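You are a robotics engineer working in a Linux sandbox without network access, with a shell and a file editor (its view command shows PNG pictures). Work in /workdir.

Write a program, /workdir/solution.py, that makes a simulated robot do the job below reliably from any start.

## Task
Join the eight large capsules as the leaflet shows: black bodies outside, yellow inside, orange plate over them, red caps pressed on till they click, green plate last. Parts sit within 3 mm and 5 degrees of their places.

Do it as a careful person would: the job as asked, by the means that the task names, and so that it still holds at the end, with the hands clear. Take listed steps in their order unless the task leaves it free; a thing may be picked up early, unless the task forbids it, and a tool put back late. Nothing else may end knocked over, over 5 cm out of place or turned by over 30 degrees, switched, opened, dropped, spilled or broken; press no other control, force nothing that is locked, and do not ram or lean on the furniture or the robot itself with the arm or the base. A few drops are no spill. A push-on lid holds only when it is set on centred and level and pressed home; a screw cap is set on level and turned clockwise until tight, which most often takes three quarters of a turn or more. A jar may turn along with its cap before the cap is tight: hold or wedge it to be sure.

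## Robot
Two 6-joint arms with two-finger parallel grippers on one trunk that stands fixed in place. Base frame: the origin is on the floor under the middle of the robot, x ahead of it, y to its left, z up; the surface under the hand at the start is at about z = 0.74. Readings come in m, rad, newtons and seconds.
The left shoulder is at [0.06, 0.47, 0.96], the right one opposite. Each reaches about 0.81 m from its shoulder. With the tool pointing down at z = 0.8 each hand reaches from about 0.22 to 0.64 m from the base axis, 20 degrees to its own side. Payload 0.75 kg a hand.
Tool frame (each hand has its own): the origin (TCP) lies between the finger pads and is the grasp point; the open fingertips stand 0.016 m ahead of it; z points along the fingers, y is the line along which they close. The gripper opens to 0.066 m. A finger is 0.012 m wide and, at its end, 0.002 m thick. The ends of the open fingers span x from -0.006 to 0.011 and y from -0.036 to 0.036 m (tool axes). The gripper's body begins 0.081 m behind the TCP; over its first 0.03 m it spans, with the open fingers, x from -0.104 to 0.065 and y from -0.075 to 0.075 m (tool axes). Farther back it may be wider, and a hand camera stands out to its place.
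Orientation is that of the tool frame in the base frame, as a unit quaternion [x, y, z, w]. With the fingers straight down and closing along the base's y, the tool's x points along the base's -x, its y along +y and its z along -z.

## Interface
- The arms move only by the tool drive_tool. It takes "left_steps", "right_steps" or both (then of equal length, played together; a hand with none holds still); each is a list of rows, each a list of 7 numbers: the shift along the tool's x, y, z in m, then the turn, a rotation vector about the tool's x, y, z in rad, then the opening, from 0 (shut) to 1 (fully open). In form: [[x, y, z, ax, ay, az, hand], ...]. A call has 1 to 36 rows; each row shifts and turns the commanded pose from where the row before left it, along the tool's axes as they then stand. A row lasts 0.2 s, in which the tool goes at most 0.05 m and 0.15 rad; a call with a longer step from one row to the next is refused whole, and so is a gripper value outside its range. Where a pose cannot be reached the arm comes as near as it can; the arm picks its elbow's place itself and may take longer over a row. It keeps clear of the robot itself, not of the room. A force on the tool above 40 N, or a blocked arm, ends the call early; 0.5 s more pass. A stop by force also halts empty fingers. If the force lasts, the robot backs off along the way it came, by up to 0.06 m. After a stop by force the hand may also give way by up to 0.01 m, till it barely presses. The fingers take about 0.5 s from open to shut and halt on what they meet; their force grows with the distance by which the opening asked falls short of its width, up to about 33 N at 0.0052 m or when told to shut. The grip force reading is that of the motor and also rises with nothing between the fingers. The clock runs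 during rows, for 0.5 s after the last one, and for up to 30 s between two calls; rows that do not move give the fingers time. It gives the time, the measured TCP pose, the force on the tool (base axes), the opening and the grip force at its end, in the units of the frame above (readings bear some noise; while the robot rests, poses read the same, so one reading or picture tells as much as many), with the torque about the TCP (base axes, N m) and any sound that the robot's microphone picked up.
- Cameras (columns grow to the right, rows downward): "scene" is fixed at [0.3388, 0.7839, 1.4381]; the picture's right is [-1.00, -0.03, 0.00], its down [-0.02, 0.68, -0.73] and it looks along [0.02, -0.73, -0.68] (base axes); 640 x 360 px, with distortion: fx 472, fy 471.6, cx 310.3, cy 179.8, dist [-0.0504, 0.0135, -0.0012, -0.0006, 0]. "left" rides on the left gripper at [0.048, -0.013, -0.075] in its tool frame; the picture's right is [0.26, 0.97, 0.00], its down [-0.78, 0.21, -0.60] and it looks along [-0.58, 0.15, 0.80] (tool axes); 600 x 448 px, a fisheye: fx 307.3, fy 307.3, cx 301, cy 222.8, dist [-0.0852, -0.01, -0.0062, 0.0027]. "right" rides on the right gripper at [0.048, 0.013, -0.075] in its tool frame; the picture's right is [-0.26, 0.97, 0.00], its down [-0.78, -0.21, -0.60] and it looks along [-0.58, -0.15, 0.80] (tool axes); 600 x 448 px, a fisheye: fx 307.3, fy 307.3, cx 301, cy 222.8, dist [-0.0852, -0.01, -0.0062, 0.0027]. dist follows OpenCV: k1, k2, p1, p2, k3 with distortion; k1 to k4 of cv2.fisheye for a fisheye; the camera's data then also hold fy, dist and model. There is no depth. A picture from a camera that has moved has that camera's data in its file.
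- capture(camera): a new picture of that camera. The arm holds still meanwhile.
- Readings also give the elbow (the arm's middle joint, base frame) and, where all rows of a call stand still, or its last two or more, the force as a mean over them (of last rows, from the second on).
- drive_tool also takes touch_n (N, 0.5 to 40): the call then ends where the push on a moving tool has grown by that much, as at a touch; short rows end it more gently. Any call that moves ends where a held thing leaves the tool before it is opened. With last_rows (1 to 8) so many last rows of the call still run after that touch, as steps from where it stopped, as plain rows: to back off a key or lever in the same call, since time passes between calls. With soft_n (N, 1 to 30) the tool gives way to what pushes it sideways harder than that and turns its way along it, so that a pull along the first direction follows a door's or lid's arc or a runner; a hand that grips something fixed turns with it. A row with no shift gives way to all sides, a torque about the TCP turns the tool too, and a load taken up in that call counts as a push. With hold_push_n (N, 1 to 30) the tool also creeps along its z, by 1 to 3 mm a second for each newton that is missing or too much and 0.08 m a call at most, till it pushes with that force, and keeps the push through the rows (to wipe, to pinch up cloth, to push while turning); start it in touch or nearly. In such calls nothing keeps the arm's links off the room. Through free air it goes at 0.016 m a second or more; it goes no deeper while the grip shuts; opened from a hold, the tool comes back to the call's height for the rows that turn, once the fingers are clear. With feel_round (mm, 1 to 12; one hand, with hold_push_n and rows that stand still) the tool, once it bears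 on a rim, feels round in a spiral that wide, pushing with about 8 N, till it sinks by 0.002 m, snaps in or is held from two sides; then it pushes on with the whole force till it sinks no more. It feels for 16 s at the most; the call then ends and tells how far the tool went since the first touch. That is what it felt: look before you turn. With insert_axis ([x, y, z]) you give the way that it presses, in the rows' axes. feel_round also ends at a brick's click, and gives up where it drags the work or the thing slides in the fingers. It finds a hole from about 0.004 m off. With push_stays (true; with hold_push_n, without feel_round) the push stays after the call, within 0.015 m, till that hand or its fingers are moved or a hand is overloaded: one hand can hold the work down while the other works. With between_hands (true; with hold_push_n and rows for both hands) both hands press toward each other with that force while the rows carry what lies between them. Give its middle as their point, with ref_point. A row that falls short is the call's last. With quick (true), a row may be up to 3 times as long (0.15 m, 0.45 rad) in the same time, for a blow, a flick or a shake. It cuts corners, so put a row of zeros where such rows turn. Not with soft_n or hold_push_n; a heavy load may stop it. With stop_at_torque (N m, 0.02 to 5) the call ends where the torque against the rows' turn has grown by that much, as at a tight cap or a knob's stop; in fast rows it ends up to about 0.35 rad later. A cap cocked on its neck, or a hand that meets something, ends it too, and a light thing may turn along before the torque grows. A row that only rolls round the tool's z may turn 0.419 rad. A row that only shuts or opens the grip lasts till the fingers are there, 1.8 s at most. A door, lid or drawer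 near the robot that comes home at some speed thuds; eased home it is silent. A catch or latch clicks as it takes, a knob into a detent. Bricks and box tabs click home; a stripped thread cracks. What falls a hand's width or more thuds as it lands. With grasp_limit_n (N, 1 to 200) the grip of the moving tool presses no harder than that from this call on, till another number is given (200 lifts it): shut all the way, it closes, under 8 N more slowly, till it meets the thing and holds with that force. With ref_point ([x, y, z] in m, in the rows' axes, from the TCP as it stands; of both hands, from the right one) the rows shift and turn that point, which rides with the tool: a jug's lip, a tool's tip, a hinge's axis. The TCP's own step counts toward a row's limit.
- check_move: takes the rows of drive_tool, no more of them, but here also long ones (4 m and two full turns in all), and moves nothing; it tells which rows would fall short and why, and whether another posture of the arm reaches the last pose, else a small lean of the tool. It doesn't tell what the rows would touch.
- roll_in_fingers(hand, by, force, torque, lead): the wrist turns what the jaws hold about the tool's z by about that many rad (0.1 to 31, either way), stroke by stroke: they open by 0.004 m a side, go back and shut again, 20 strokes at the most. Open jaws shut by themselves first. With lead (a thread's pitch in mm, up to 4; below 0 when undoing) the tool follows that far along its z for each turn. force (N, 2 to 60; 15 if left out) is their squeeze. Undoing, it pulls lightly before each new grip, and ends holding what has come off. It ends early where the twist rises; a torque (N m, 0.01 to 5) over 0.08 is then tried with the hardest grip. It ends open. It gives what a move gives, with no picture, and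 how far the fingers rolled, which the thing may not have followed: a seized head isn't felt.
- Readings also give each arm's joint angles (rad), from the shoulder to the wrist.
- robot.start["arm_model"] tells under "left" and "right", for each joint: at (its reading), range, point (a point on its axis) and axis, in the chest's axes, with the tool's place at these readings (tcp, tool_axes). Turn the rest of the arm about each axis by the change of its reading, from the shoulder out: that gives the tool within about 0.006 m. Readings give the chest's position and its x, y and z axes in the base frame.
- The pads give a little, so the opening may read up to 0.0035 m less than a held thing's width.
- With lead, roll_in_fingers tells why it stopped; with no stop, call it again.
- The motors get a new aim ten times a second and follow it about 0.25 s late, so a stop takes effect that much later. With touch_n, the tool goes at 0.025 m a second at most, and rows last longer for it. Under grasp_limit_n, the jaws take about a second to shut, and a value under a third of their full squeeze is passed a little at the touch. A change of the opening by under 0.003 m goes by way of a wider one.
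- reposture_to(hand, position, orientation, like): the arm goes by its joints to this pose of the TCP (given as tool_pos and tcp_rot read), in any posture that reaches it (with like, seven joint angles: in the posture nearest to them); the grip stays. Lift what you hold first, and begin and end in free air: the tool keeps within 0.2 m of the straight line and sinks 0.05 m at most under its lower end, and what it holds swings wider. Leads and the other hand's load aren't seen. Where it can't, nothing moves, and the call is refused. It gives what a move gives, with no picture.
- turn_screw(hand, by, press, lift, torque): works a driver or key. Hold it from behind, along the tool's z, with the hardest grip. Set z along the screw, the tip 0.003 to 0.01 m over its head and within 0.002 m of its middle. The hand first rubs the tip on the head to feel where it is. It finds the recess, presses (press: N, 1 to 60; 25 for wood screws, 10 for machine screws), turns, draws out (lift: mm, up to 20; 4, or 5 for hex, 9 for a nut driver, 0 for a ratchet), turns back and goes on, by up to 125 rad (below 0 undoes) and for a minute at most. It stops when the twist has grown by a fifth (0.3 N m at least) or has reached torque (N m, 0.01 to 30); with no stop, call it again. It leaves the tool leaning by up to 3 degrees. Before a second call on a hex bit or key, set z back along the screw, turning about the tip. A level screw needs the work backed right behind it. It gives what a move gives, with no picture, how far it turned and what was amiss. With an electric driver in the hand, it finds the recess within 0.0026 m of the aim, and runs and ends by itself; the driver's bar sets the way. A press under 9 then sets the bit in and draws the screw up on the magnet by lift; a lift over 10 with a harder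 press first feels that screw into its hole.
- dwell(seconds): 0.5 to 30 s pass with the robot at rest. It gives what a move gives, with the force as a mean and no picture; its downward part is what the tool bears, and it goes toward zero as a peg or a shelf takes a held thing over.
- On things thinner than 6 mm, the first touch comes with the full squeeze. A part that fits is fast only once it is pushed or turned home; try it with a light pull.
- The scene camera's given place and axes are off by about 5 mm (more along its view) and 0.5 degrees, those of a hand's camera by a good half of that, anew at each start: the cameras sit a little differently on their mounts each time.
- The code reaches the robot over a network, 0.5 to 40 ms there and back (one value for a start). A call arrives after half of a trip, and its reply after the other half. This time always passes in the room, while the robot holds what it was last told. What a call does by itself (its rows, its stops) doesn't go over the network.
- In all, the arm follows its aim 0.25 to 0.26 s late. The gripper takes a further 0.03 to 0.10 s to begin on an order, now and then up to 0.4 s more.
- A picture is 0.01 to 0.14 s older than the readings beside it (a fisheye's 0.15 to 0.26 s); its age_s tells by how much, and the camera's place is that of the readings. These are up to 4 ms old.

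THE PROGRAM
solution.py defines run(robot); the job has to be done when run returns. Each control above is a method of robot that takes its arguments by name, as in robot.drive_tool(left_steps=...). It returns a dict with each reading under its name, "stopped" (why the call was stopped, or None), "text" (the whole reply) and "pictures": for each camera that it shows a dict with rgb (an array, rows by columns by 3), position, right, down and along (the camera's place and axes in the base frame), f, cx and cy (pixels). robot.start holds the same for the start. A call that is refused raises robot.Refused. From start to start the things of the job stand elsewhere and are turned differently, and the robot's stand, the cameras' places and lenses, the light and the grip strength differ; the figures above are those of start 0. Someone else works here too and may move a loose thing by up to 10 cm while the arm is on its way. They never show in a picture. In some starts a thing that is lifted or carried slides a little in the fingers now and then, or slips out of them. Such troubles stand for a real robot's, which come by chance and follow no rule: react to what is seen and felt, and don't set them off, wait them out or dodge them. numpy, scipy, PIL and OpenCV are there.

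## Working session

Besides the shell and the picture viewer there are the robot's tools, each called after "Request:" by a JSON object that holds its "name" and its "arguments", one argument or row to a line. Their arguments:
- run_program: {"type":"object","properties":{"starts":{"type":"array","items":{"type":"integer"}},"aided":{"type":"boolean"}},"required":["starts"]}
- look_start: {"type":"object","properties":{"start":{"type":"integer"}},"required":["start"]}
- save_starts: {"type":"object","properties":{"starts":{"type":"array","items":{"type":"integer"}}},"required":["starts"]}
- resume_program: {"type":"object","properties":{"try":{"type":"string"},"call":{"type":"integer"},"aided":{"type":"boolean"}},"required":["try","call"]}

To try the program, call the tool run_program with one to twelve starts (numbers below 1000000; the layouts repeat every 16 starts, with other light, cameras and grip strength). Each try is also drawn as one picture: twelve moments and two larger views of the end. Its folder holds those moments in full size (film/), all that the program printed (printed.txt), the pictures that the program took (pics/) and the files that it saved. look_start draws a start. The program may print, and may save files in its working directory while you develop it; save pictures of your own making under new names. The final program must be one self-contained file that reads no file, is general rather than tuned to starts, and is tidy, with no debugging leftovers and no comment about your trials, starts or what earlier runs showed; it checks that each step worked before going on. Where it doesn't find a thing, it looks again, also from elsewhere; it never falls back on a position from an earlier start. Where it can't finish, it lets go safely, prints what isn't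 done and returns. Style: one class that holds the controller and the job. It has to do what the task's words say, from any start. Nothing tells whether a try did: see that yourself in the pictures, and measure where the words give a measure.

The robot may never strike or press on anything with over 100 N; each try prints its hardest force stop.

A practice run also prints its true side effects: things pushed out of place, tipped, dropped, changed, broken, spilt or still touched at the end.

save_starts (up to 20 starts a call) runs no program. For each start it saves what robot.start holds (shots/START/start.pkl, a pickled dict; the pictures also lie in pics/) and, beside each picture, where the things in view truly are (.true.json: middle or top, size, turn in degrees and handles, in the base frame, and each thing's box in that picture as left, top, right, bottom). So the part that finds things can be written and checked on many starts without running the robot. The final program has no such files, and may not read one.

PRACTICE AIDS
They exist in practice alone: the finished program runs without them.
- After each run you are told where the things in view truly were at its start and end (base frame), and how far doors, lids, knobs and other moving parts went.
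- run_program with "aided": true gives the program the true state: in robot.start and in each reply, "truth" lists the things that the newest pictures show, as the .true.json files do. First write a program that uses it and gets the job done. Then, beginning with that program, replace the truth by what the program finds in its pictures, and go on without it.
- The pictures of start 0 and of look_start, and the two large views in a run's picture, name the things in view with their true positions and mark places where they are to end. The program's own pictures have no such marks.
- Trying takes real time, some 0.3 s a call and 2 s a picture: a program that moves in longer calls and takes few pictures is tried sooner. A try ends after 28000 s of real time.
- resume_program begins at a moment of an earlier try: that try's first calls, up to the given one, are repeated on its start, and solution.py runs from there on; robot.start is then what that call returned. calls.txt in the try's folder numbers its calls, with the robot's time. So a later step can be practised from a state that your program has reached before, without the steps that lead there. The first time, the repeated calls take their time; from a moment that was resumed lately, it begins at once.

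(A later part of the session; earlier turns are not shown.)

```bash
cd /workdir && cat src/a_geometry.py src/b_vision.py src/c_kit.py
```

```text
"""Joins eight capsules in the plate fixture, as the leaflet shows.

All places are in the fixture's frame: its origin is on the floor under the middle of the base plate, x points
away from the robot and y along the plate. The arms' readings are some degrees off, so each hand camera keeps
measuring its own pose from the fixture's edges, and a filter learns each arm's errors from that.
"""
import re
from types import SimpleNamespace

import cv2
import numpy as np
from scipy.spatial.transform import Rotation

# ---------------------------------------------------------------------------------------------- geometry

UP = np.array([0.0, 0.0, 1.0])


def spin(axis, angle):
    """Rotation matrices about a coordinate axis."""
    turn = np.zeros(np.shape(angle) + (3, 3))
    i, j = (axis + 1) % 3, (axis + 2) % 3
    turn[..., axis, axis] = 1
    turn[..., i, i] = turn[..., j, j] = np.cos(angle)
    turn[..., j, i] = np.sin(angle)
    turn[..., i, j] = -np.sin(angle)
    return turn


def pose(place=(0, 0, 0), turn=np.eye(3)):
    place = np.asarray(place, float)
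    out = np.zeros(np.broadcast_shapes(place.shape[:-1], turn.shape[:-2]) + (4, 4))
    out[..., :3, :3], out[..., :3, 3], out[..., 3, 3] = turn, place, 1
    return out


def inverse(frame):
    back = frame[..., :3, :3].swapaxes(-1, -2)
    return pose(-(back @ frame[..., :3, 3:])[..., 0], back)


def apply(frame, points):
    """Points given in a frame, in that frame's parent."""
    points = np.asarray(points, float)
    shift = frame[..., :3, 3] if points.ndim == 1 else frame[..., None, :3, 3]
    return (frame[..., :3, :3] @ points.T).swapaxes(-1, -min(points.ndim, 2)) + shift


def turn_of(vector):
    return Rotation.from_rotvec(vector).as_matrix()


def vector_of(turn):
    return Rotation.from_matrix(turn).as_rotvec()


def twist(step, pivot=(0, 0, 0)):
    """The motion that turns by step[3:] about the pivot and shifts by step[:3]."""
    turn = turn_of(step[3:])
    return pose(step[:3] + pivot - turn @ pivot, turn)


def difference(start, end):
    """Shift and turn from one pose to another, in their parent's axes."""
    return np.r_[end[:3, 3] - start[:3, 3], vector_of(end[:3, :3] @ start[:3, :3].T)]


def shifted(frame, shift):
    return pose(frame[..., :3, 3] + shift, frame[..., :3, :3])


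def unit(vector):
    return vector / (np.linalg.norm(vector, axis=-1, keepdims=True) + 1e-12)


def hand_turn(heading, pitch):
    """Fingers down, closing level; a positive pitch tips them toward the heading and brings the camera low."""
    return spin(2, heading) @ spin(1, np.pi - pitch)


# ---------------------------------------------------------------------------------------------- the arms

UPPER_ARM = np.array([0.05955, 0.0, 0.3])
FOREARM, WRIST_TO_TCP = 0.3, 0.1997
JOINT_LOW = np.array([-2.6, -1.7, 0.42, -2.2, 0.16, -2.9])
JOINT_HIGH = np.array([2.6, 1.24, 2.95, 2.2, 2.1, 2.9])
FRICTION = np.array([4.5, 13.0, 9.0, 4.5, 5.5, 5.5]) * 1e-3      # how far each joint trails its aim, rad
LEAST_TURN = np.array([0.4, 0.6, 0.8, 1.5, 1.0, 4.0]) * 1e-3      # a joint is left alone for less than this, rad
FULL_GAP = 0.066


def chain(shoulder, joints):
    """The tool's pose, a point on each joint's axis, and the axes."""
    turns = [spin(2, joints[0])]
    for axis, angle in ((1, joints[1]), (1, joints[2] - np.pi / 2), (0, joints[3]), (1, joints[4]), (0, joints[5])):
        turns.append(turns[-1] @ spin(axis, angle))
    elbow = shoulder + turns[1] @ UPPER_ARM
    wrist = elbow + turns[2][:, 0] * FOREARM
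    tool = pose(wrist + turns[5][:, 0] * WRIST_TO_TCP, turns[5] @ spin(1, np.pi / 2))
    axes = [turn[:, axis] for turn, axis in zip(turns, (2, 1, 1, 0, 1, 0))]
    return tool, np.array([shoulder, shoulder, elbow, wrist, wrist, wrist]), np.array(axes)


def jacobian(shoulder, joints):
    tool, points, axes = chain(shoulder, joints)
    return np.c_[np.cross(axes, tool[:3, 3] - points), axes].T


def solve_joints(shoulder, tool):
    """Elbow-up joint angles for tool poses; NaN beyond the arm's length."""
    wrist = tool[..., :3, 3] - tool[..., :3, 2] * WRIST_TO_TCP - shoulder
    span, upper = np.linalg.norm(wrist, axis=-1), np.linalg.norm(UPPER_ARM)
    crank = np.arctan2(UPPER_ARM[0], UPPER_ARM[2])
    with np.errstate(invalid="ignore"):
        at_shoulder = np.arccos((upper ** 2 + span ** 2 - FOREARM ** 2) / (2 * upper * span))
        at_elbow = np.arccos((upper ** 2 + FOREARM ** 2 - span ** 2) / (2 * upper * FOREARM))
    waist = np.arctan2(wrist[..., 1], wrist[..., 0])
    lift = np.arccos(wrist[..., 2] / span) - at_shoulder - crank
    bend = np.pi - at_elbow + crank
    forearm = spin(2, waist) @ spin(1, lift + bend - np.pi / 2)
    rest = forearm.swapaxes(-1, -2) @ tool[..., :3, :3] @ spin(1, -np.pi / 2)
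    return np.stack([waist, lift, bend, np.arctan2(rest[..., 1, 0], -rest[..., 2, 0]),
                     np.arccos(np.clip(rest[..., 0, 0], -1, 1)), np.arctan2(rest[..., 0, 1], rest[..., 0, 2])], -1)


def joint_room(joints):
    """How far the joints are from the nearest limit, in rad; negative when out of reach."""
    return np.nan_to_num(np.minimum(joints - JOINT_LOW, JOINT_HIGH - joints).min(-1), nan=-1.0)


# ---------------------------------------------------------------------------------------------- pictures

# An edge's kind says how (light, warmth, greenness) change from its outside to its inside, scaled to about 1.
WOOD, WALL, GREEN, TINT, SHADE, ORANGE = range(6)
SIGNATURES = np.array([[0, 2, 0], [1.7, 0, 0], [0, 0, 2.5], [0, 2.9, 0], [3.3, 0, 0], [0, 1, 0]], np.float32)
EITHER_WAY = np.array([False, False, False, True, True, False])


def prepare(raw):
    """A picture with its lens, its colour features and the mask of the pixels that can show the table."""
    turn = Rotation.from_matrix(np.array([raw["right"], raw["down"], raw["along"]]).T).as_matrix()
    colour = cv2.GaussianBlur(raw["rgb"].astype(np.float32), (0, 0), 0.8)
    red, green, blue = np.moveaxis(np.log(colour + 15), -1, 0)
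    features = np.dstack([np.log(colour.mean(2) + 15), red - blue, green - (red + blue) / 2])
    free, fisheye = np.zeros(colour.shape[:2], bool), raw.get("model") == "fisheye"
    free[3:-3, 3:-3] = True
    if fisheye:
        down, right = (np.indices(free.shape) - [[[raw["cy"]]], [[raw["cx"]]]]) / raw["f"]
        free &= (np.hypot(right, down) < 0.94) & (down < 0.6)
    return SimpleNamespace(colour=colour, features=features, free=free, fisheye=fisheye,
                           focal=np.array([raw["f"], raw.get("fy", raw["f"])]),
                           centre=np.array([raw["cx"], raw["cy"]]), lens=np.array(raw["dist"]),
                           camera=pose(raw["position"], turn))


def project(picture, points):
    """Pixels of points given in the camera's frame."""
    k, side = picture.lens, points[..., :2]
    if picture.fisheye:
        radius = np.linalg.norm(side, axis=-1) + 1e-12
        angle = np.minimum(np.arctan2(radius, points[..., 2]), 1.45)
        flat = side * (angle * np.polyval(np.r_[k[::-1], 1], angle ** 2) / radius)[..., None]
    else:
        flat = side / np.maximum(points[..., 2:], 1e-3)
        square = (flat ** 2).sum(-1, keepdims=True)
        skew = k[[3, 2]]
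        flat = flat * (np.polyval([k[4], k[1], k[0], 1], square) + 2 * (flat @ skew)[..., None]) + skew * square
    return picture.centre + picture.focal * flat


def pixels_of(picture, points):
    return project(picture, apply(inverse(picture.camera), points))


def on_level(picture, pixels, height):
    """Where the pixels' rays meet a level plane."""
    flat = ((np.reshape(pixels, (-1, 1, 2)) - picture.centre) / picture.focal).astype(float)
    undo = cv2.fisheye.undistortPoints if picture.fisheye else cv2.undistortPoints
    flat = undo(flat, np.eye(3), picture.lens)[:, 0]
    rays = np.c_[flat, np.ones(len(flat))] @ picture.camera[:3, :3].T
    return picture.camera[:3, 3] + rays * (height - picture.camera[2, 3]) / np.minimum(rays[:, 2:], -1e-3)


def sample(image, pixels):
    pixels = np.atleast_3d(pixels[None] if pixels.ndim == 2 else pixels).astype(np.float32)
    return cv2.remap(image, pixels[..., 0], pixels[..., 1], cv2.INTER_LINEAR, borderMode=cv2.BORDER_REPLICATE)


def lookup(image, pixels):
    rows, columns = image.shape[:2]
    return image[np.clip(np.rint(pixels[..., 1]), 0, rows - 1).astype(int),
                 np.clip(np.rint(pixels[..., 0]), 0, columns - 1).astype(int)]


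def pixel_slopes(picture, view, points, pivot):
    """How the points' pixels move with a twist of their object about the pivot."""
    seen = apply(view, points)
    by_shift = np.stack([project(picture, seen + 1e-5 * axis) for axis in view[:3, :3].T], -1)
    by_shift = (by_shift - project(picture, seen)[..., None]) / 1e-5
    return np.concatenate([by_shift, np.cross((points - pivot)[:, None], by_shift)], -1)


def edge_normals(picture, view, points, along, outward):
    """Pixels of edge points and the edges' outward normals in the picture."""
    pixels = project(picture, apply(view, points))
    run = project(picture, apply(view, points + 1e-4 * along)) - pixels
    out = project(picture, apply(view, points + 1e-4 * outward)) - pixels
    normals = unit(run[:, ::-1] * [1, -1])
    return pixels, normals * np.sign((normals * out).sum(1))[:, None]


def rim_outline(edges):
    """The outline of level rims; rows of edges are point, outward direction and kind."""
    def outline(picture, view):
        points, outward = edges[:, :3], edges[:, 3:6]
        pixels, normals = edge_normals(picture, view, points, np.cross(UP, outward), outward)
        facing = (unit(inverse(view)[:3, 3] - points) * outward).sum(1)
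        keep = (unit(apply(view, points))[:, 2] > 0.45) & (np.abs(facing - 0.14) > 0.06) & lookup(picture.free, pixels)
        kinds = np.where(facing > 0.14, WALL, edges[:, 6]).astype(int)[keep]

        def contrast(lines):
            values = (sample(picture.features, lines) * SIGNATURES[kinds][:, None]).sum(2)
            drop = values[:, :-4] - values[:, 4:]
            return np.where(EITHER_WAY[kinds][:, None], np.abs(drop), drop) * lookup(picture.free, lines[:, 2:-2])
        return SimpleNamespace(points=points[keep], pixels=pixels[keep], normals=normals[keep], kinds=kinds,
                               contrast=contrast)
    return outline


def trace(picture, edges, reach):
    """Offsets and strengths of the fitting edges along each normal."""
    steps = np.arange(-reach - 2, reach + 3)
    lines = edges.pixels[:, None] + steps[:, None] * edges.normals[:, None]
    contrast, colour = edges.contrast(lines), sample(picture.colour, lines)
    slope = np.linalg.norm(colour[:, 2:] - colour[:, :-2], axis=2)
    before, here, after = slope[:, :-2], slope[:, 1:-1], slope[:, 2:]
    offsets = steps[2:-2] + 0.5 * (before - after) / np.minimum(before - 2 * here + after, -1e-6)
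    peaks = (here >= before) & (here > after) & (contrast > 0.25)
    return np.where(peaks, offsets, 0), np.where(peaks, np.minimum(contrast, 1), 0)


def fit(picture, view, outline, spread, pivot=np.zeros(3), guess=None, blurs=(3, 2, 1.2, 0.8, 0.6, 0.6), noise=2.0):
    """Moves an object by twist(spread @ z) till its outline lies on the picture's edges; z is a unit normal a priori.

    view is the object's pose in the camera's frame. Gives the step, z, its information and how much was matched.
    """
    z = np.zeros(spread.shape[1]) if guess is None else guess.copy()
    prior = np.eye(len(z))
    information, weights = prior, np.zeros(1)
    for blur in blurs:
        motion = twist(spread @ z, pivot)
        edges = outline(picture, view @ motion)
        if len(edges.points) < 6:
            weights = np.zeros(1)
            break
        slopes = pixel_slopes(picture, view, apply(motion, edges.points), apply(motion, pivot))
        slopes = np.einsum("ni,nik->nk", edges.normals, slopes) @ spread
        offsets, strengths = trace(picture, edges, int(2.5 * blur + 2))
        change, rows = np.zeros(len(z)), np.arange(len(offsets))
        for _ in range(3):
            support = strengths / (1 + ((offsets - (slopes @ change)[:, None]) / blur) ** 2) ** 2
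            best = support.argmax(1)
            weights = support[rows, best]
            weighted = slopes.T * weights / noise ** 2
            information = weighted @ slopes + prior
            change = np.linalg.solve(information, weighted @ offsets[rows, best] - z)
        z += change
    return SimpleNamespace(step=spread @ z, z=z, information=information, score=weights.sum(), share=weights.mean())


def search(picture, view, outline, spread, pivot=np.zeros(3), tries=4000):
    """Like fit, for level rims that may lie far from where they are expected."""
    edges, random = outline(picture, view), np.random.default_rng(0)
    chosen = random.permutation(len(edges.points))[:400]
    slopes = (pixel_slopes(picture, view, edges.points[chosen], pivot) @ spread).astype(np.float32)
    if len(chosen) < 12 or np.linalg.norm(slopes, axis=(1, 2)).mean() < 3:
        return fit(picture, view, outline, spread, pivot)
    small = cv2.resize(picture.features, None, fx=0.5, fy=0.5, interpolation=cv2.INTER_AREA)
    across, down = cv2.Sobel(small, -1, 1, 0) / 4, cv2.Sobel(small, -1, 0, 1) / 4
    bins = np.rint(np.arctan2(*edges.normals[chosen].T[::-1]) * 6 / np.pi).astype(int) % 12
    keys, which = np.unique(edges.kinds[chosen] * 12 + bins, return_inverse=True)
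    maps = []
    for kind, angle in zip(keys // 12, keys % 12 * np.pi / 6):
        x, y = across @ SIGNATURES[kind], down @ SIGNATURES[kind]
        drop, skew = -x * np.cos(angle) - y * np.sin(angle), np.abs(y * np.cos(angle) - x * np.sin(angle))
        drop = np.clip((np.abs(drop) if EITHER_WAY[kind] else drop) - skew, 0, 0.7) * picture.free[::2, ::2]
        maps.append(cv2.GaussianBlur(cv2.dilate(drop.astype(np.float32), np.ones((2, 2))), (0, 0), 1))
    maps, pixels = np.array(maps), edges.pixels[chosen, :, None].astype(np.float32)

    def ranked(guesses):
        at = ((pixels + slopes @ guesses.T.astype(np.float32)) / 2 + 0.5).astype(int)
        hits = maps[which[:, None], at[:, 1].clip(0, maps.shape[1] - 1), at[:, 0].clip(0, maps.shape[2] - 1)]
        return guesses[np.argsort(0.3 * (guesses ** 2).sum(1) - hits.sum(0))]

    guesses = ranked(random.normal(size=(tries, spread.shape[1])))
    for scatter in (0.3, 0.15, 0.08):
        near = np.repeat(guesses[:30], 40, 0)
        guesses = ranked(np.vstack([guesses[:30], near + scatter * random.normal(size=near.shape)]))
    distinct = [np.zeros(spread.shape[1])]
    for guess in guesses[:200]:
        if len(distinct) < 5 and all(np.abs(slopes @ (guess - other)).mean() > 3 for other in distinct):
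            distinct.append(guess)
    return max((fit(picture, view, outline, spread, pivot, guess) for guess in distinct),
               key=lambda found: found.score - 0.3 * found.z @ found.z)


def finger_outline(gap):
    """The straight edges of both fingertips that a hand camera sees against the table."""
    corners = np.array([[8.48, 0, 15.12], [8.48, 2.36, 15.12], [-1.21, 0, 15.14], [14.64, 15.09, -15], [-21.1, 5.49, -40]])
    corners = corners / 1e3 + [0, gap / 2, 0]
    rows = [np.r_[start + (end - start) * t, end - start, start + (end - start) * t - finger.mean(0)]
            for finger in (corners, corners * [1, -1, 1])
            for (start, end), count in ((finger[[1, 3]], 14), (finger[[0, 2]], 7), (finger[[2, 4]], 16))
            for t in np.linspace(0.12, 0.88, count)]
    points, along, outward = np.hsplit(np.array(rows), 3)

    def outline(picture, view):
        def contrast(lines):
            light = sample(picture.features, lines)[..., 0]
            return (light[:, 4:] - light[:, :-4]) * 2 * (light[:, :-4] < 4.85)
        pixels, normals = edge_normals(picture, view, points, unit(along), unit(outward))
        return SimpleNamespace(points=points, pixels=pixels, normals=normals, contrast=contrast)
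    return outline


def patches(mask, least):
    """The pixels of each connected patch of a mask."""
    count, labels, stats, _ = cv2.connectedComponentsWithStats(mask.astype(np.uint8))
    return [np.argwhere(labels == k)[:, ::-1] for k in range(1, count) if stats[k, cv2.CC_STAT_AREA] >= least]


# ---------------------------------------------------------------------------------------------- the kit

TABLE, BOARD, RACK_TOP, PEG_TOP, STEEL_TOP, BASE_TOP, PIN_TOP = 0.74, 0.752, 0.766, 0.759, 0.764, 0.778, 0.814
BUILT_TOP, TABLE_EDGE = 0.805, -0.24
BOARD_MIDDLE, BOARD_HALF = np.array([-0.035, 0.0]), np.array([0.1593, 0.3145])
PLATE_HALF, STEEL_HALF, RACK_HALF = np.array([0.029, 0.098]), np.array([0.045, 0.11]), np.array([0.015, 0.0762])
HOLES = np.array([(x, y) for x in (0.014, -0.014) for y in (-0.054, -0.018, 0.018, 0.054)])
PINS = np.array([(0, -0.084), (0, 0.084)])
RACKS = np.array([(-0.02, 0.22), (-0.11, 0.22)])
RACK_HOLES = np.array([(x, y + step) for x, y in RACKS for step in (-0.06, -0.02, 0.02, 0.06)])
PEGS = RACK_HOLES * [1, -1]
PLATE_RESTS = np.array([(-0.125, 0.0), (0.09, -0.213)])
RESTS = np.array([(x, y + step) for x, y in PLATE_RESTS for step in (-0.036, 0.036)])
REST_HALF, REST_TOP = np.array([0.024, 0.005]), 0.764
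PAD = np.array([0.0036, 0.0, 0.0095])          # the point between the fingertips that holds a thing, tool frame
TIP = np.array([0.0036, 0.0, 0.0151])
HEADINGS = np.arange(48) * np.pi / 24


def corners(middle, half, heading=0.0):
    signs = np.array([(-1, -1), (1, -1), (1, 1), (-1, 1)])
    return signs * half @ spin(2, heading)[:2, :2].T + np.asarray(middle)[:2]


def ring_edges(centres, height, radius, kind, hole=True, count=12):
    angles = (np.arange(count) + 0.5) * 2 * np.pi / count
    spokes = np.c_[np.cos(angles), np.sin(angles), 0 * angles]
    return np.vstack([np.c_[spokes * radius + [x, y, height], -spokes if hole else spokes, np.full(count, kind)]
                      for x, y in centres])


def box_edges(centre, height, half, kind, step=0.008):
    rows = []
    for axis in (0, 1):
        across, along, length = np.eye(3)[axis], np.eye(3)[1 - axis], half[1 - axis] - 0.004
        for side in (-1, 1):
            rows += [np.r_[np.r_[centre, height] + side * half[axis] * across + t * along, side * across, kind]
                     for t in np.linspace(-length, length, int(2 * length / step) + 2)]
    return np.array(rows)


def plate_edges(height, kind, hole, pin_hole):
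    return np.vstack([box_edges((0, 0), height, PLATE_HALF, kind), ring_edges(HOLES, height, hole, kind),
                      ring_edges(PINS, height, pin_hole, kind, count=8)])


LANDMARKS = np.vstack([box_edges(BOARD_MIDDLE, BOARD, BOARD_HALF, TINT, 0.012),
                       *(box_edges(rack, RACK_TOP, RACK_HALF, WOOD) for rack in RACKS),
                       ring_edges(RACK_HOLES, RACK_TOP, 0.0074, WALL), ring_edges(PEGS, PEG_TOP, 0.0061, WOOD, False),
                       box_edges((0, 0), STEEL_TOP, STEEL_HALF, SHADE), box_edges((0, 0), BASE_TOP, PLATE_HALF, GREEN),
                       ring_edges(HOLES, BASE_TOP, 0.0076, GREEN, count=16)])


def way_to_hold(turns, holds, costs, width, gap):
    """A thing's poses in the hand when the pads, turned like that, are at these points of it, and the fingers' gaps."""
    return SimpleNamespace(grips=inverse(pose(holds - turns @ PAD, turns)).reshape(-1, 4, 4), costs=np.repeat(costs, len(turns)),
                           width=width, gap=gap, release=min(width + 0.007, FULL_GAP))


def solid(profile, hold, tilts, mouth=None):
    """A part that is round about its z, held at that height and at rest at these tilts.

    The profile lists height over its middle and radius, in mm.
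    """
    profile = np.array(profile) / 1e3
    radius, rings = profile[:, 1].max(), [ring_edges([(0, 0)], *ring, 0, False, 24) for ring in profile]
    normals = [ring[:, 3:6] * rise - UP * flare for ring, (rise, flare) in zip(rings, unit(np.gradient(profile, axis=0)))]
    normals[0], normals[-1] = normals[0] * 0 - UP, normals[-1] * 0 + UP
    turns, shallow = hand_turn(0, np.arange(72) * np.pi / 36), np.array([0, 0.002])[:, None, None]
    across = way_to_hold(turns, hold * UP - shallow * turns[:, :, 2], [0, 0.3], 2 * radius, 2 * radius + 0.02)
    return SimpleNamespace(hull=np.vstack(rings)[:, :3], normals=np.vstack(normals), half=profile[-1, 0], radius=radius,
                           tilts=tilts, mouth=mouth, tips=-profile[-1:, :1] * UP, spins=spin(2, HEADINGS), ways=[across])


def plate(half, kind, hole):
    """A plate of that half thickness; it is held across or, far from the robot, between a hole and its end."""
    def pad_heights(turns, depth):
        return half - depth - (np.array([(-0.0048, 0, 0.0056), (0.0049, 0, 0.0056)]) @ turns[:, 2].T).min(0)

    turns, along = hand_turn(np.pi / 2, np.arange(-12, 13) * np.pi / 36), np.arange(-4, 5) * 0.012
    holds = along[:, None, None] * np.eye(3)[1] + pad_heights(turns, min(2 * half, half + 0.004))[:, None] * UP
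    across = way_to_hold(turns, holds, 300 * along ** 2, 2 * PLATE_HALF[0], FULL_GAP)
    turns, ends = hand_turn(0, np.arange(-6, 7) * np.pi / 36), corners((0, 0), np.array([HOLES[0, 0], 0.079]))
    holds = np.c_[ends, np.zeros(4)][:, None] + pad_heights(turns, 0.006)[:, None] * UP
    by_end = way_to_hold(turns, holds, [3] * 4, 0.038, 0.046)
    rim = box_edges((0, 0), 0, PLATE_HALF, 0)[:, :3]
    return SimpleNamespace(hull=np.vstack([rim + half * UP, rim - half * UP]), half=half, spins=spin(2, np.array([0, np.pi])),
                           edges=plate_edges(half, kind, hole, 0.00445), tips=np.c_[PINS, [-half] * 2], ways=[across, by_end])


BODY = solid([(-17, 1.8), (-16.2, 3.8), (-14.5, 5.7), (-12.3, 6.7), (-10, 7), (16.9, 7), (16.95, 7), (17, 7)],
             0.009, (0, np.pi / 2))
CAP = solid([(-10.2, 8.4), (-10.1, 8.4), (2.5, 8.4), (4.5, 8.1), (6.5, 7.2), (8.2, 5.7), (9.5, 3.6), (10.2, 1)],
            0.001, (0, 2.04, 2.67, np.pi), ring_edges([(0, 0)], -0.0102, 0.0078, 0)[:, :3])
PARTS = {"yellow": BODY, "black": BODY, "red": CAP}
PLATES = {"orange": plate(0.003, ORANGE, 0.00785), "green": plate(0.0065, GREEN, 0.0087)}
SHAPES = {**PARTS, **PLATES}

# The leaflet's steps: what goes where, and from how far above its seat it is guided.
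STEPS = [*(("yellow", np.r_[HOLES[k], 0.781], 0.014) for k in (1, 2, 5, 6)),
         *(("black", np.r_[HOLES[k], 0.781], 0.014) for k in (0, 3, 4, 7)),
         ("orange", 0.781 * UP, 0.036),
         *(("red", np.r_[hole, 0.7945], 0.014) for hole in HOLES),
         ("green", 0.7905 * UP, 0.030)]
COVERED = {"orange": ("yellow", "black"), "green": ("red",)}
```

```bash
cd /workdir && cat src/d_room.py src/e_parts.py
```

```text
# ---------------------------------------------------------------------------------------------- room for the hand

MAP_CORNER, MAP_CELL, MAP_SHAPE = np.array([-0.6, -0.9]), 0.002, (550, 900)
TALLEST = BOARD + 2 * BODY.half                 # no loose part stands higher
HOVER = 0.05


def finger_slices(gap):
    """Points round the finger on the tool's +y side, for each of several cuts from its tip to its root."""
    sections = np.array([[15.5, -1.5, 8.8, 0, 2.6], [-15, -12.5, 15, 2, 15.5], [-40, -22, 22, 4, 30], [-55, -30, 30, 4, 44]])
    slices = []
    for z in (15.5, 12, 8, 4, 0, -5, -10, -15, -22, -30, -38, -46, -55, -68):
        back, front, inner, outer = (np.interp(-z, -sections[:, 0], column) for column in sections[:, 1:].T)
        slices.append(np.array([(x, y + gap * 500, z) for x in np.linspace(back, front, 3 if z > -12 else 5)
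                                for y in np.linspace(inner, outer, 2 if z > -12 else 3)]) / 1e3)
    return slices


def hand_points(gap):
    """Points on the fingers, and round the gripper's body with some margin, in the tool frame."""
    finger = np.vstack(finger_slices(gap))
    body = [(x, y, -74) for x in np.linspace(-42, 42, 7) for y in np.linspace(-82, 82, 13)]
    cameras = [(-55, -76), (-68, -78), (-81, -81), (-95, -84), (-110, -88), (-114, -105), (-114, -125),
               (40, -57), (52, -59), (63, -64), (70, -73), (76, -84), (76, -100)]
    body += [(x, y, z) for x, z in cameras for y in np.linspace(-38, 38, 7)]
    return np.vstack([finger, finger * [1, -1, 1], np.array(body) / 1e3])


def cells(points):
    return np.clip((points[..., :2] - MAP_CORNER) / MAP_CELL, 0, np.subtract(MAP_SHAPE, 1)).astype(int)


def height_at(heights, points):
    at = cells(np.asarray(points))
    return heights[at[..., 0], at[..., 1]]


def raise_area(heights, points, top):
    """Raises a height map to top within the convex hull of the points."""
    mask = np.zeros(MAP_SHAPE, np.uint8)
    at = (np.asarray(points)[:, 1::-1] - MAP_CORNER[::-1]) / MAP_CELL - 0.5
    cv2.fillConvexPoly(mask, cv2.convexHull(np.rint(at * 16).astype(np.int32)), 1, shift=4)
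    np.maximum(heights, top, out=heights, where=mask > 0)


def raise_disc(heights, centre, radius, top):
    raise_area(heights, ring_edges([centre[:2]], 0, radius, 0), top)


def widened(heights, margin):
    size = 2 * round(margin / MAP_CELL) + 1
    return cv2.dilate(heights, cv2.getStructuringElement(cv2.MORPH_ELLIPSE, (size, size)))


def clearance(heights, tools, points):
    """How far the lowest of the points stays above the height map, for each tool pose."""
    placed = apply(tools, points)
    return (placed[..., 2] - height_at(heights, placed)).min(-1)


def fixture_heights():
    heights = np.full(MAP_SHAPE, TABLE, np.float32)
    boxes = [(BOARD_MIDDLE, BOARD_HALF, BOARD), ((0, 0), STEEL_HALF, STEEL_TOP), ((0, 0), PLATE_HALF, BASE_TOP),
             *((rack, RACK_HALF, RACK_TOP) for rack in RACKS), *((rest, REST_HALF, REST_TOP) for rest in RESTS)]
    for middle, half, top in boxes:
        raise_area(heights, corners(middle, half - MAP_CELL / 2), top)
    for centres, radius, top in ((PEGS, 0.0055, PEG_TOP), (PINS, 0.0035, PIN_TOP)):
        for centre in centres:
            raise_disc(heights, centre, radius, top)
    return heights


def floor_levels():
    """The levels on which a loose part may rest; 0 where none can be."""
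    levels = np.zeros(MAP_SHAPE, np.float32)
    for middle, half, top in (((0.02, 0), (0.27, 0.58), TABLE), (BOARD_MIDDLE, BOARD_HALF + 0.002, BOARD),
                              ((0, 0), STEEL_HALF, STEEL_TOP), ((0, 0), PLATE_HALF, BASE_TOP),
                              *((rack, RACK_HALF, RACK_TOP) for rack in RACKS)):
        raise_area(levels, corners(middle, half), top)
    return levels


def spread_out(points, spacing, count):
    """The first few of the points that keep a spacing from each other."""
    chosen = []
    while len(points) and len(chosen) < count:
        chosen.append(points[0])
        points = points[np.linalg.norm(points - points[0], axis=1) > spacing]
    return chosen


# ---------------------------------------------------------------------------------------------- finding parts

BOARD_SPOTS = np.array([(x, y, BOARD) for x in np.arange(-0.18, 0.12, 0.01) for y in np.arange(-0.3, 0.3, 0.01)])
BOARD_SPOTS = BOARD_SPOTS[height_at(widened(fixture_heights(), 0.02), BOARD_SPOTS) < BOARD + 0.001]
SOCKETS = np.vstack([np.c_[RACK_HOLES, [BOARD] * 8], np.c_[HOLES, [STEEL_TOP] * 8]]) + BODY.half * UP
TABLE_GRID = np.dstack(np.meshgrid(np.arange(-0.28, 0.3, 0.004), np.arange(-0.58, 0.58, 0.004), 0, indexing="ij"))
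TABLE_GRID[..., 2] = np.maximum(height_at(floor_levels(), TABLE_GRID), BOARD) + 0.013


def ramp(values, middle, width):
    return np.clip((values - middle) / width + 0.5, 0, 1)


def sharpened(values):
    """A map with each soft edge made into a step at its middle."""
    high, low = cv2.dilate(values, np.ones((7, 7))), cv2.erode(values, np.ones((7, 7)))
    return low + (high - low) * ramp((values - low) / (high - low + 1e-6), 0.5, 0.3)


def in_view(picture, points):
    ahead = unit(apply(inverse(picture.camera), points))[..., 2] > 0.55
    return ahead & lookup(picture.free, pixels_of(picture, points))


def in_sight(picture, points, heights):
    """Which points show in a picture steeply enough, with nothing of the height map before them."""
    sight = picture.camera[:3, 3] - points
    between = points + sight * np.linspace(0.03, 0.4, 8)[:, None, None]
    return in_view(picture, points) & (unit(sight)[:, 2] > 0.55) & (height_at(heights, between) < between[..., 2]).all(0)


def board_colour(picture):
    """The colour features of the white board's brighter half, in a list that is empty if too little of it shows."""
    seen = BOARD_SPOTS[in_view(picture, BOARD_SPOTS)]
    if len(seen) < 60:
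        return []
    features = lookup(picture.features, pixels_of(picture, seen))
    return [np.median(features[features[:, 0] >= np.median(features[:, 0])], 0)]


def add_colour_maps(picture, whites):
    """Notes how much each pixel looks like each kind of thing, and masks off what is dark beyond the table."""
    white = np.median(whites or [(5.35, 0.1, 0.03)], 0).astype(np.float32)
    light, warmth, green = np.moveaxis(picture.features - white, -1, 0)
    red_green, green_blue = warmth / 2 - green, warmth / 2 + green
    tests = {"red": [ramp(-green, 0.2, 0.2)],
             "yellow": [ramp(np.maximum(green_blue, sharpened(green_blue)), 0.54, 0.2), ramp(-red_green, -0.56, 0.12), ramp(red_green, 0.05, 0.1)],
             "black": [ramp(-light, 0.8, 0.4), ramp(-np.abs(red_green - 0.03), -0.22, 0.1),
                       ramp(-np.abs(green_blue - 0.03), -0.25, 0.1)],
             "orange": [ramp(red_green, 0.45, 0.2), ramp(green, -0.1, 0.1), ramp(green_blue, 0.3, 0.2)],
             "green": [ramp(green, 0.16, 0.12), ramp(-red_green, 0.15, 0.1)]}
    tests["hollow"] = tests["red"] + [ramp(white[0] + white[2] - np.log(picture.colour[..., 1] + 15), 1.8, 0.3)]
    picture.maps = {kind: np.minimum.reduce(maps) for kind, maps in tests.items()}
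    picture.unhidden, dark = picture.free.copy(), np.nonzero(picture.free & (picture.maps["black"] > 0))
    if len(dark[0]):
        picture.free[dark] = on_level(picture, np.c_[dark[::-1]], TABLE)[:, 0] > TABLE_EDGE + 0.002


def contour(pixels):
    return cv2.convexHull(np.asarray(pixels, np.float32))[:, 0]


def silhouette(picture, frame, points):
    return contour(pixels_of(picture, apply(frame, points)))


def covered(shape, polygons, margin=0):
    """The mask of the pixels in convex polygons and within a margin round them."""
    mask = np.zeros(shape[:2], np.uint8)
    for polygon in polygons:
        polygon = np.rint(polygon.clip(-2000, 2000) * 16).astype(np.int32)
        cv2.fillConvexPoly(mask, polygon, 1, shift=4)
        cv2.polylines(mask, [np.r_[polygon, polygon[:1]]], False, 1, 2 * margin + 1, shift=4)
    return mask > 0


def without(picture, things):
    """The picture with these things masked off."""
    hidden = covered(picture.free.shape, [silhouette(picture, thing.pose, thing.shape.hull) for thing in things], 2)
    return SimpleNamespace(**{**vars(picture), "free": picture.free & ~hidden})


def solid_outline(kind, count=48):
    """The outline of a body or cap against whatever is neither of its colour nor as dark as the fingers."""
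    shape = SHAPES[kind]

    def outline(picture, view):
        facing = (unit(inverse(view)[:3, 3] - shape.hull) * shape.normals).sum(1)
        hull = shape.hull[np.isin(shape.hull[:, 2], shape.hull[facing > 0.3, 2])]
        pixels = project(picture, apply(view, hull))
        ring = cv2.convexHull(pixels.astype(np.float32), returnPoints=False)[:, 0]
        ring = np.r_[ring, ring[0]]
        way = np.r_[0, np.cumsum(np.linalg.norm(np.diff(pixels[ring], axis=0), axis=1))]
        marks = (np.arange(count) + 0.5) / count * way[-1]
        along = np.array([np.interp(marks, way, column) for column in np.c_[hull[ring], pixels[ring]].T]).T
        points, pixels = along[:, :3], along[:, 3:]
        normals = unit((np.roll(pixels, 1, 0) - np.roll(pixels, -1, 0))[:, ::-1] * [1, -1])
        normals *= np.sign((normals * (pixels - pixels.mean(0))).sum())

        def contrast(lines):
            own, dark = sample(picture.maps[kind], lines), sample(picture.maps["black"], lines)
            return own[:, :-4] - np.maximum(own, dark)[:, 4:]
        return SimpleNamespace(points=points, pixels=pixels, normals=normals, contrast=contrast)
    return outline


def part_turn(heading, tilt):
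    """A part's axes when its top leans toward the heading."""
    return spin(2, heading) @ spin(1, tilt)


def tilt_of(frame):
    return np.arccos(np.clip(frame[2, 2], -1, 1))


def matched(picture, kind, frame, reach):
    """How much of a part's colour lies where it would show, in discs of its width, and where it fits best.

    Its sides count for little where they are seen at a slant, for there they mirror the table.
    """
    shape, eye = SHAPES[kind], apply(inverse(frame), picture.camera[:3, 3])
    pixels = pixels_of(picture, apply(frame, shape.hull))
    facing = (unit(eye - shape.hull) * shape.normals).sum(1)
    low = np.floor(pixels.min(0)) - 1
    size = (np.ceil(pixels.max(0)) - low + 2).astype(int)
    if size.max() > 250 or (facing > 0.4).sum() < 3:
        return -1.0, frame

    def tally(name, polygon, price):
        stencil = cv2.resize(covered(3 * size[::-1], [(polygon - low) * 3 + 1]).astype(np.float32), size, interpolation=cv2.INTER_AREA)
        window = np.dstack(np.meshgrid(*(start + np.arange(-reach, length + reach) for start, length in zip(low, size))))
        return cv2.matchTemplate((lookup(picture.maps[name], window) - np.float32(price)) * lookup(picture.free, window), stencil, cv2.TM_CCORR)

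    scores = 1.2 * tally(kind, contour(pixels), 0.2) + 0.8 * tally(kind, contour(pixels[facing > 0.4]), 0.95)
    if shape.mouth is not None:
        scores -= tally("hollow", contour(pixels), 0)
        if facing[0] > 0.1:
            scores += 2.5 * tally("hollow", silhouette(picture, frame, shape.mouth), 0.1)
    near = np.maximum(scores - scores.max() + 0.02 * abs(scores.max()) + 1e-3, 0)
    shift = (np.indices(near.shape)[::-1] * near).sum((1, 2)) / near.sum() - reach
    place = on_level(picture, pixels_of(picture, frame[:3, 3]) + shift, frame[2, 3])[0]
    return scores.max() / (np.pi * (picture.focal[0] * shape.radius / np.linalg.norm(eye)) ** 2), pose(place, frame[:3, :3])


def rest_height(shape, turn):
    return -(shape.hull @ turn[2]).min()


def tilted(shape, spot, tilt):
    """A part's poses, by heading, when it leans on the level where it would stand upright at the spot."""
    turns = part_turn(HEADINGS, tilt)
    return pose(spot + (rest_height(shape, turns[0]) - shape.half) * UP, turns)


def resting(picture, kind, pixel, level, tilt, heading, reach):
    """A part that rests on a level at this tilt and heading, matched near a pixel."""
    turn = part_turn(heading, tilt)
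    place = on_level(picture, pixel, level + rest_height(SHAPES[kind], turn))[0]
    score, frame = matched(picture, kind, pose(place, turn), reach)
    return SimpleNamespace(kind=kind, pose=frame, heading=heading, score=score, lead=0.0, sure=True)


def best_rest(picture, kind, pixel, level, reach):
    """The likeliest of the ways a part may rest, with its lead over the one whose top points elsewhere."""
    found = []
    for tilt in SHAPES[kind].tilts:
        def rated(heading):
            return resting(picture, kind, pixel, level, tilt, heading, reach)
        options = [rated(heading) for heading in np.arange(12 if 0 < tilt < np.pi else 1) * np.pi / 6]
        first = max(options, key=lambda option: option.score)
        for option in [first] + [other for other in options if np.cos(other.heading - first.heading) < -0.99]:
            for step in (0.26, 0.13, 0.06) if len(options) > 1 else ():
                option = max(option, rated(option.heading - step), rated(option.heading + step), key=lambda one: one.score)
            found.append(option)
    found[0].score += 0.35 * (SHAPES[kind] is BODY)
    best = max(found, key=lambda option: option.score)
    best.lead = best.score - max(other.score for other in found if other.pose[:3, 2] @ best.pose[:3, 2] < 0.6)
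    return best


def surround(picture, pixels):
    """Pixels a little outside a patch."""
    spokes = ring_edges([(0, 0)], 0, 1, 0, count=24)[:, :2]
    return pixels[(pixels @ spokes.T).argmax(0)] + 3.5 * spokes


def in_socket(picture, kind, pixel):
    """A body that stands in the hole of a rack or of the base plate that shows nearest to a pixel, or None.

    From straight above, an empty hole looks just like a black body; such a sighting is not sure.
    """
    socket = SOCKETS[np.linalg.norm(pixels_of(picture, SOCKETS + BODY.half * UP) - pixel, axis=1).argmin()]
    score, frame = matched(picture, kind, pose(socket), 8)
    if score > 0.6 and np.linalg.norm(frame[:3, 3] - socket) < 0.002:
        sure = kind != "black" or unit(picture.camera[:3, 3] - socket)[2] < 0.97
        return SimpleNamespace(kind=kind, pose=pose(socket), score=score, lead=1.0, sure=sure)
    return None


def sightings(picture, kind, floor, ground):
    """The parts of a kind in a picture; how they rest is told only for those seen closely from above."""
    shape, holes, light = SHAPES[kind], pixels_of(picture, SOCKETS - 0.006 * UP), picture.features[..., 0]
    mask = cv2.morphologyEx((picture.free & (picture.maps[kind] > 0.5)).astype(np.uint8), cv2.MORPH_OPEN, np.ones((3, 3)))
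    for pixels in patches(mask, 20):
        middle, ring = pixels.mean(0), surround(picture, pixels)
        spot = on_level(picture, middle, BOARD + shape.half)
        sight, level = picture.camera[:3, 3] - spot[0], float(height_at(floor, spot[0]))
        distance = np.linalg.norm(sight)
        size = picture.focal[0] * shape.radius / distance
        if not (1.8 < len(pixels) / size ** 2 < 16 and level > 0 and in_sight(picture, spot + 0.02 * UP, ground)[0]):
            continue
        close = distance < 0.2 and sight[2] > 0.88 * distance and lookup(picture.unhidden, ring).all()
        hole_gap, reach = np.linalg.norm(holes - middle, axis=1).min() / size, int(size * 1.2) + 1
        seen = in_socket(picture, kind, middle) if shape is BODY and distance < 0.33 and hole_gap < 3 else None
        if not seen:
            blurred = np.percentile(lookup(light, ring), 40) - np.median(lookup(light, pixels)) < 0.42
            if kind == "black" and (hole_gap < 1 or blurred):
                continue
            seen = best_rest(picture, kind, middle, level, reach) if close else resting(picture, kind, middle, level, 0, 0, reach)
        seen.doubt = distance * (0.3 + np.arccos(sight[2] / distance)) + (not close)
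        if seen.score > 0.45:
            yield seen


def best_box(evidence):
    """The level pose of the plate-sized box on the table grid that holds the most evidence, and how full it is."""
    best = (-1.0, None)
    for heading in np.arange(36) * np.pi / 36:
        stencil = covered((53, 53), [corners((0, 0), PLATE_HALF, heading)[:, ::-1] / 0.004 + 26]).astype(np.float32)
        sums = cv2.filter2D(evidence, -1, stencil / stencil.sum(), borderType=cv2.BORDER_CONSTANT)
        if sums.max() > best[0]:
            best = sums.max(), pose(TABLE_GRID.reshape(-1, 3)[sums.argmax()], spin(2, heading))
    return best
```

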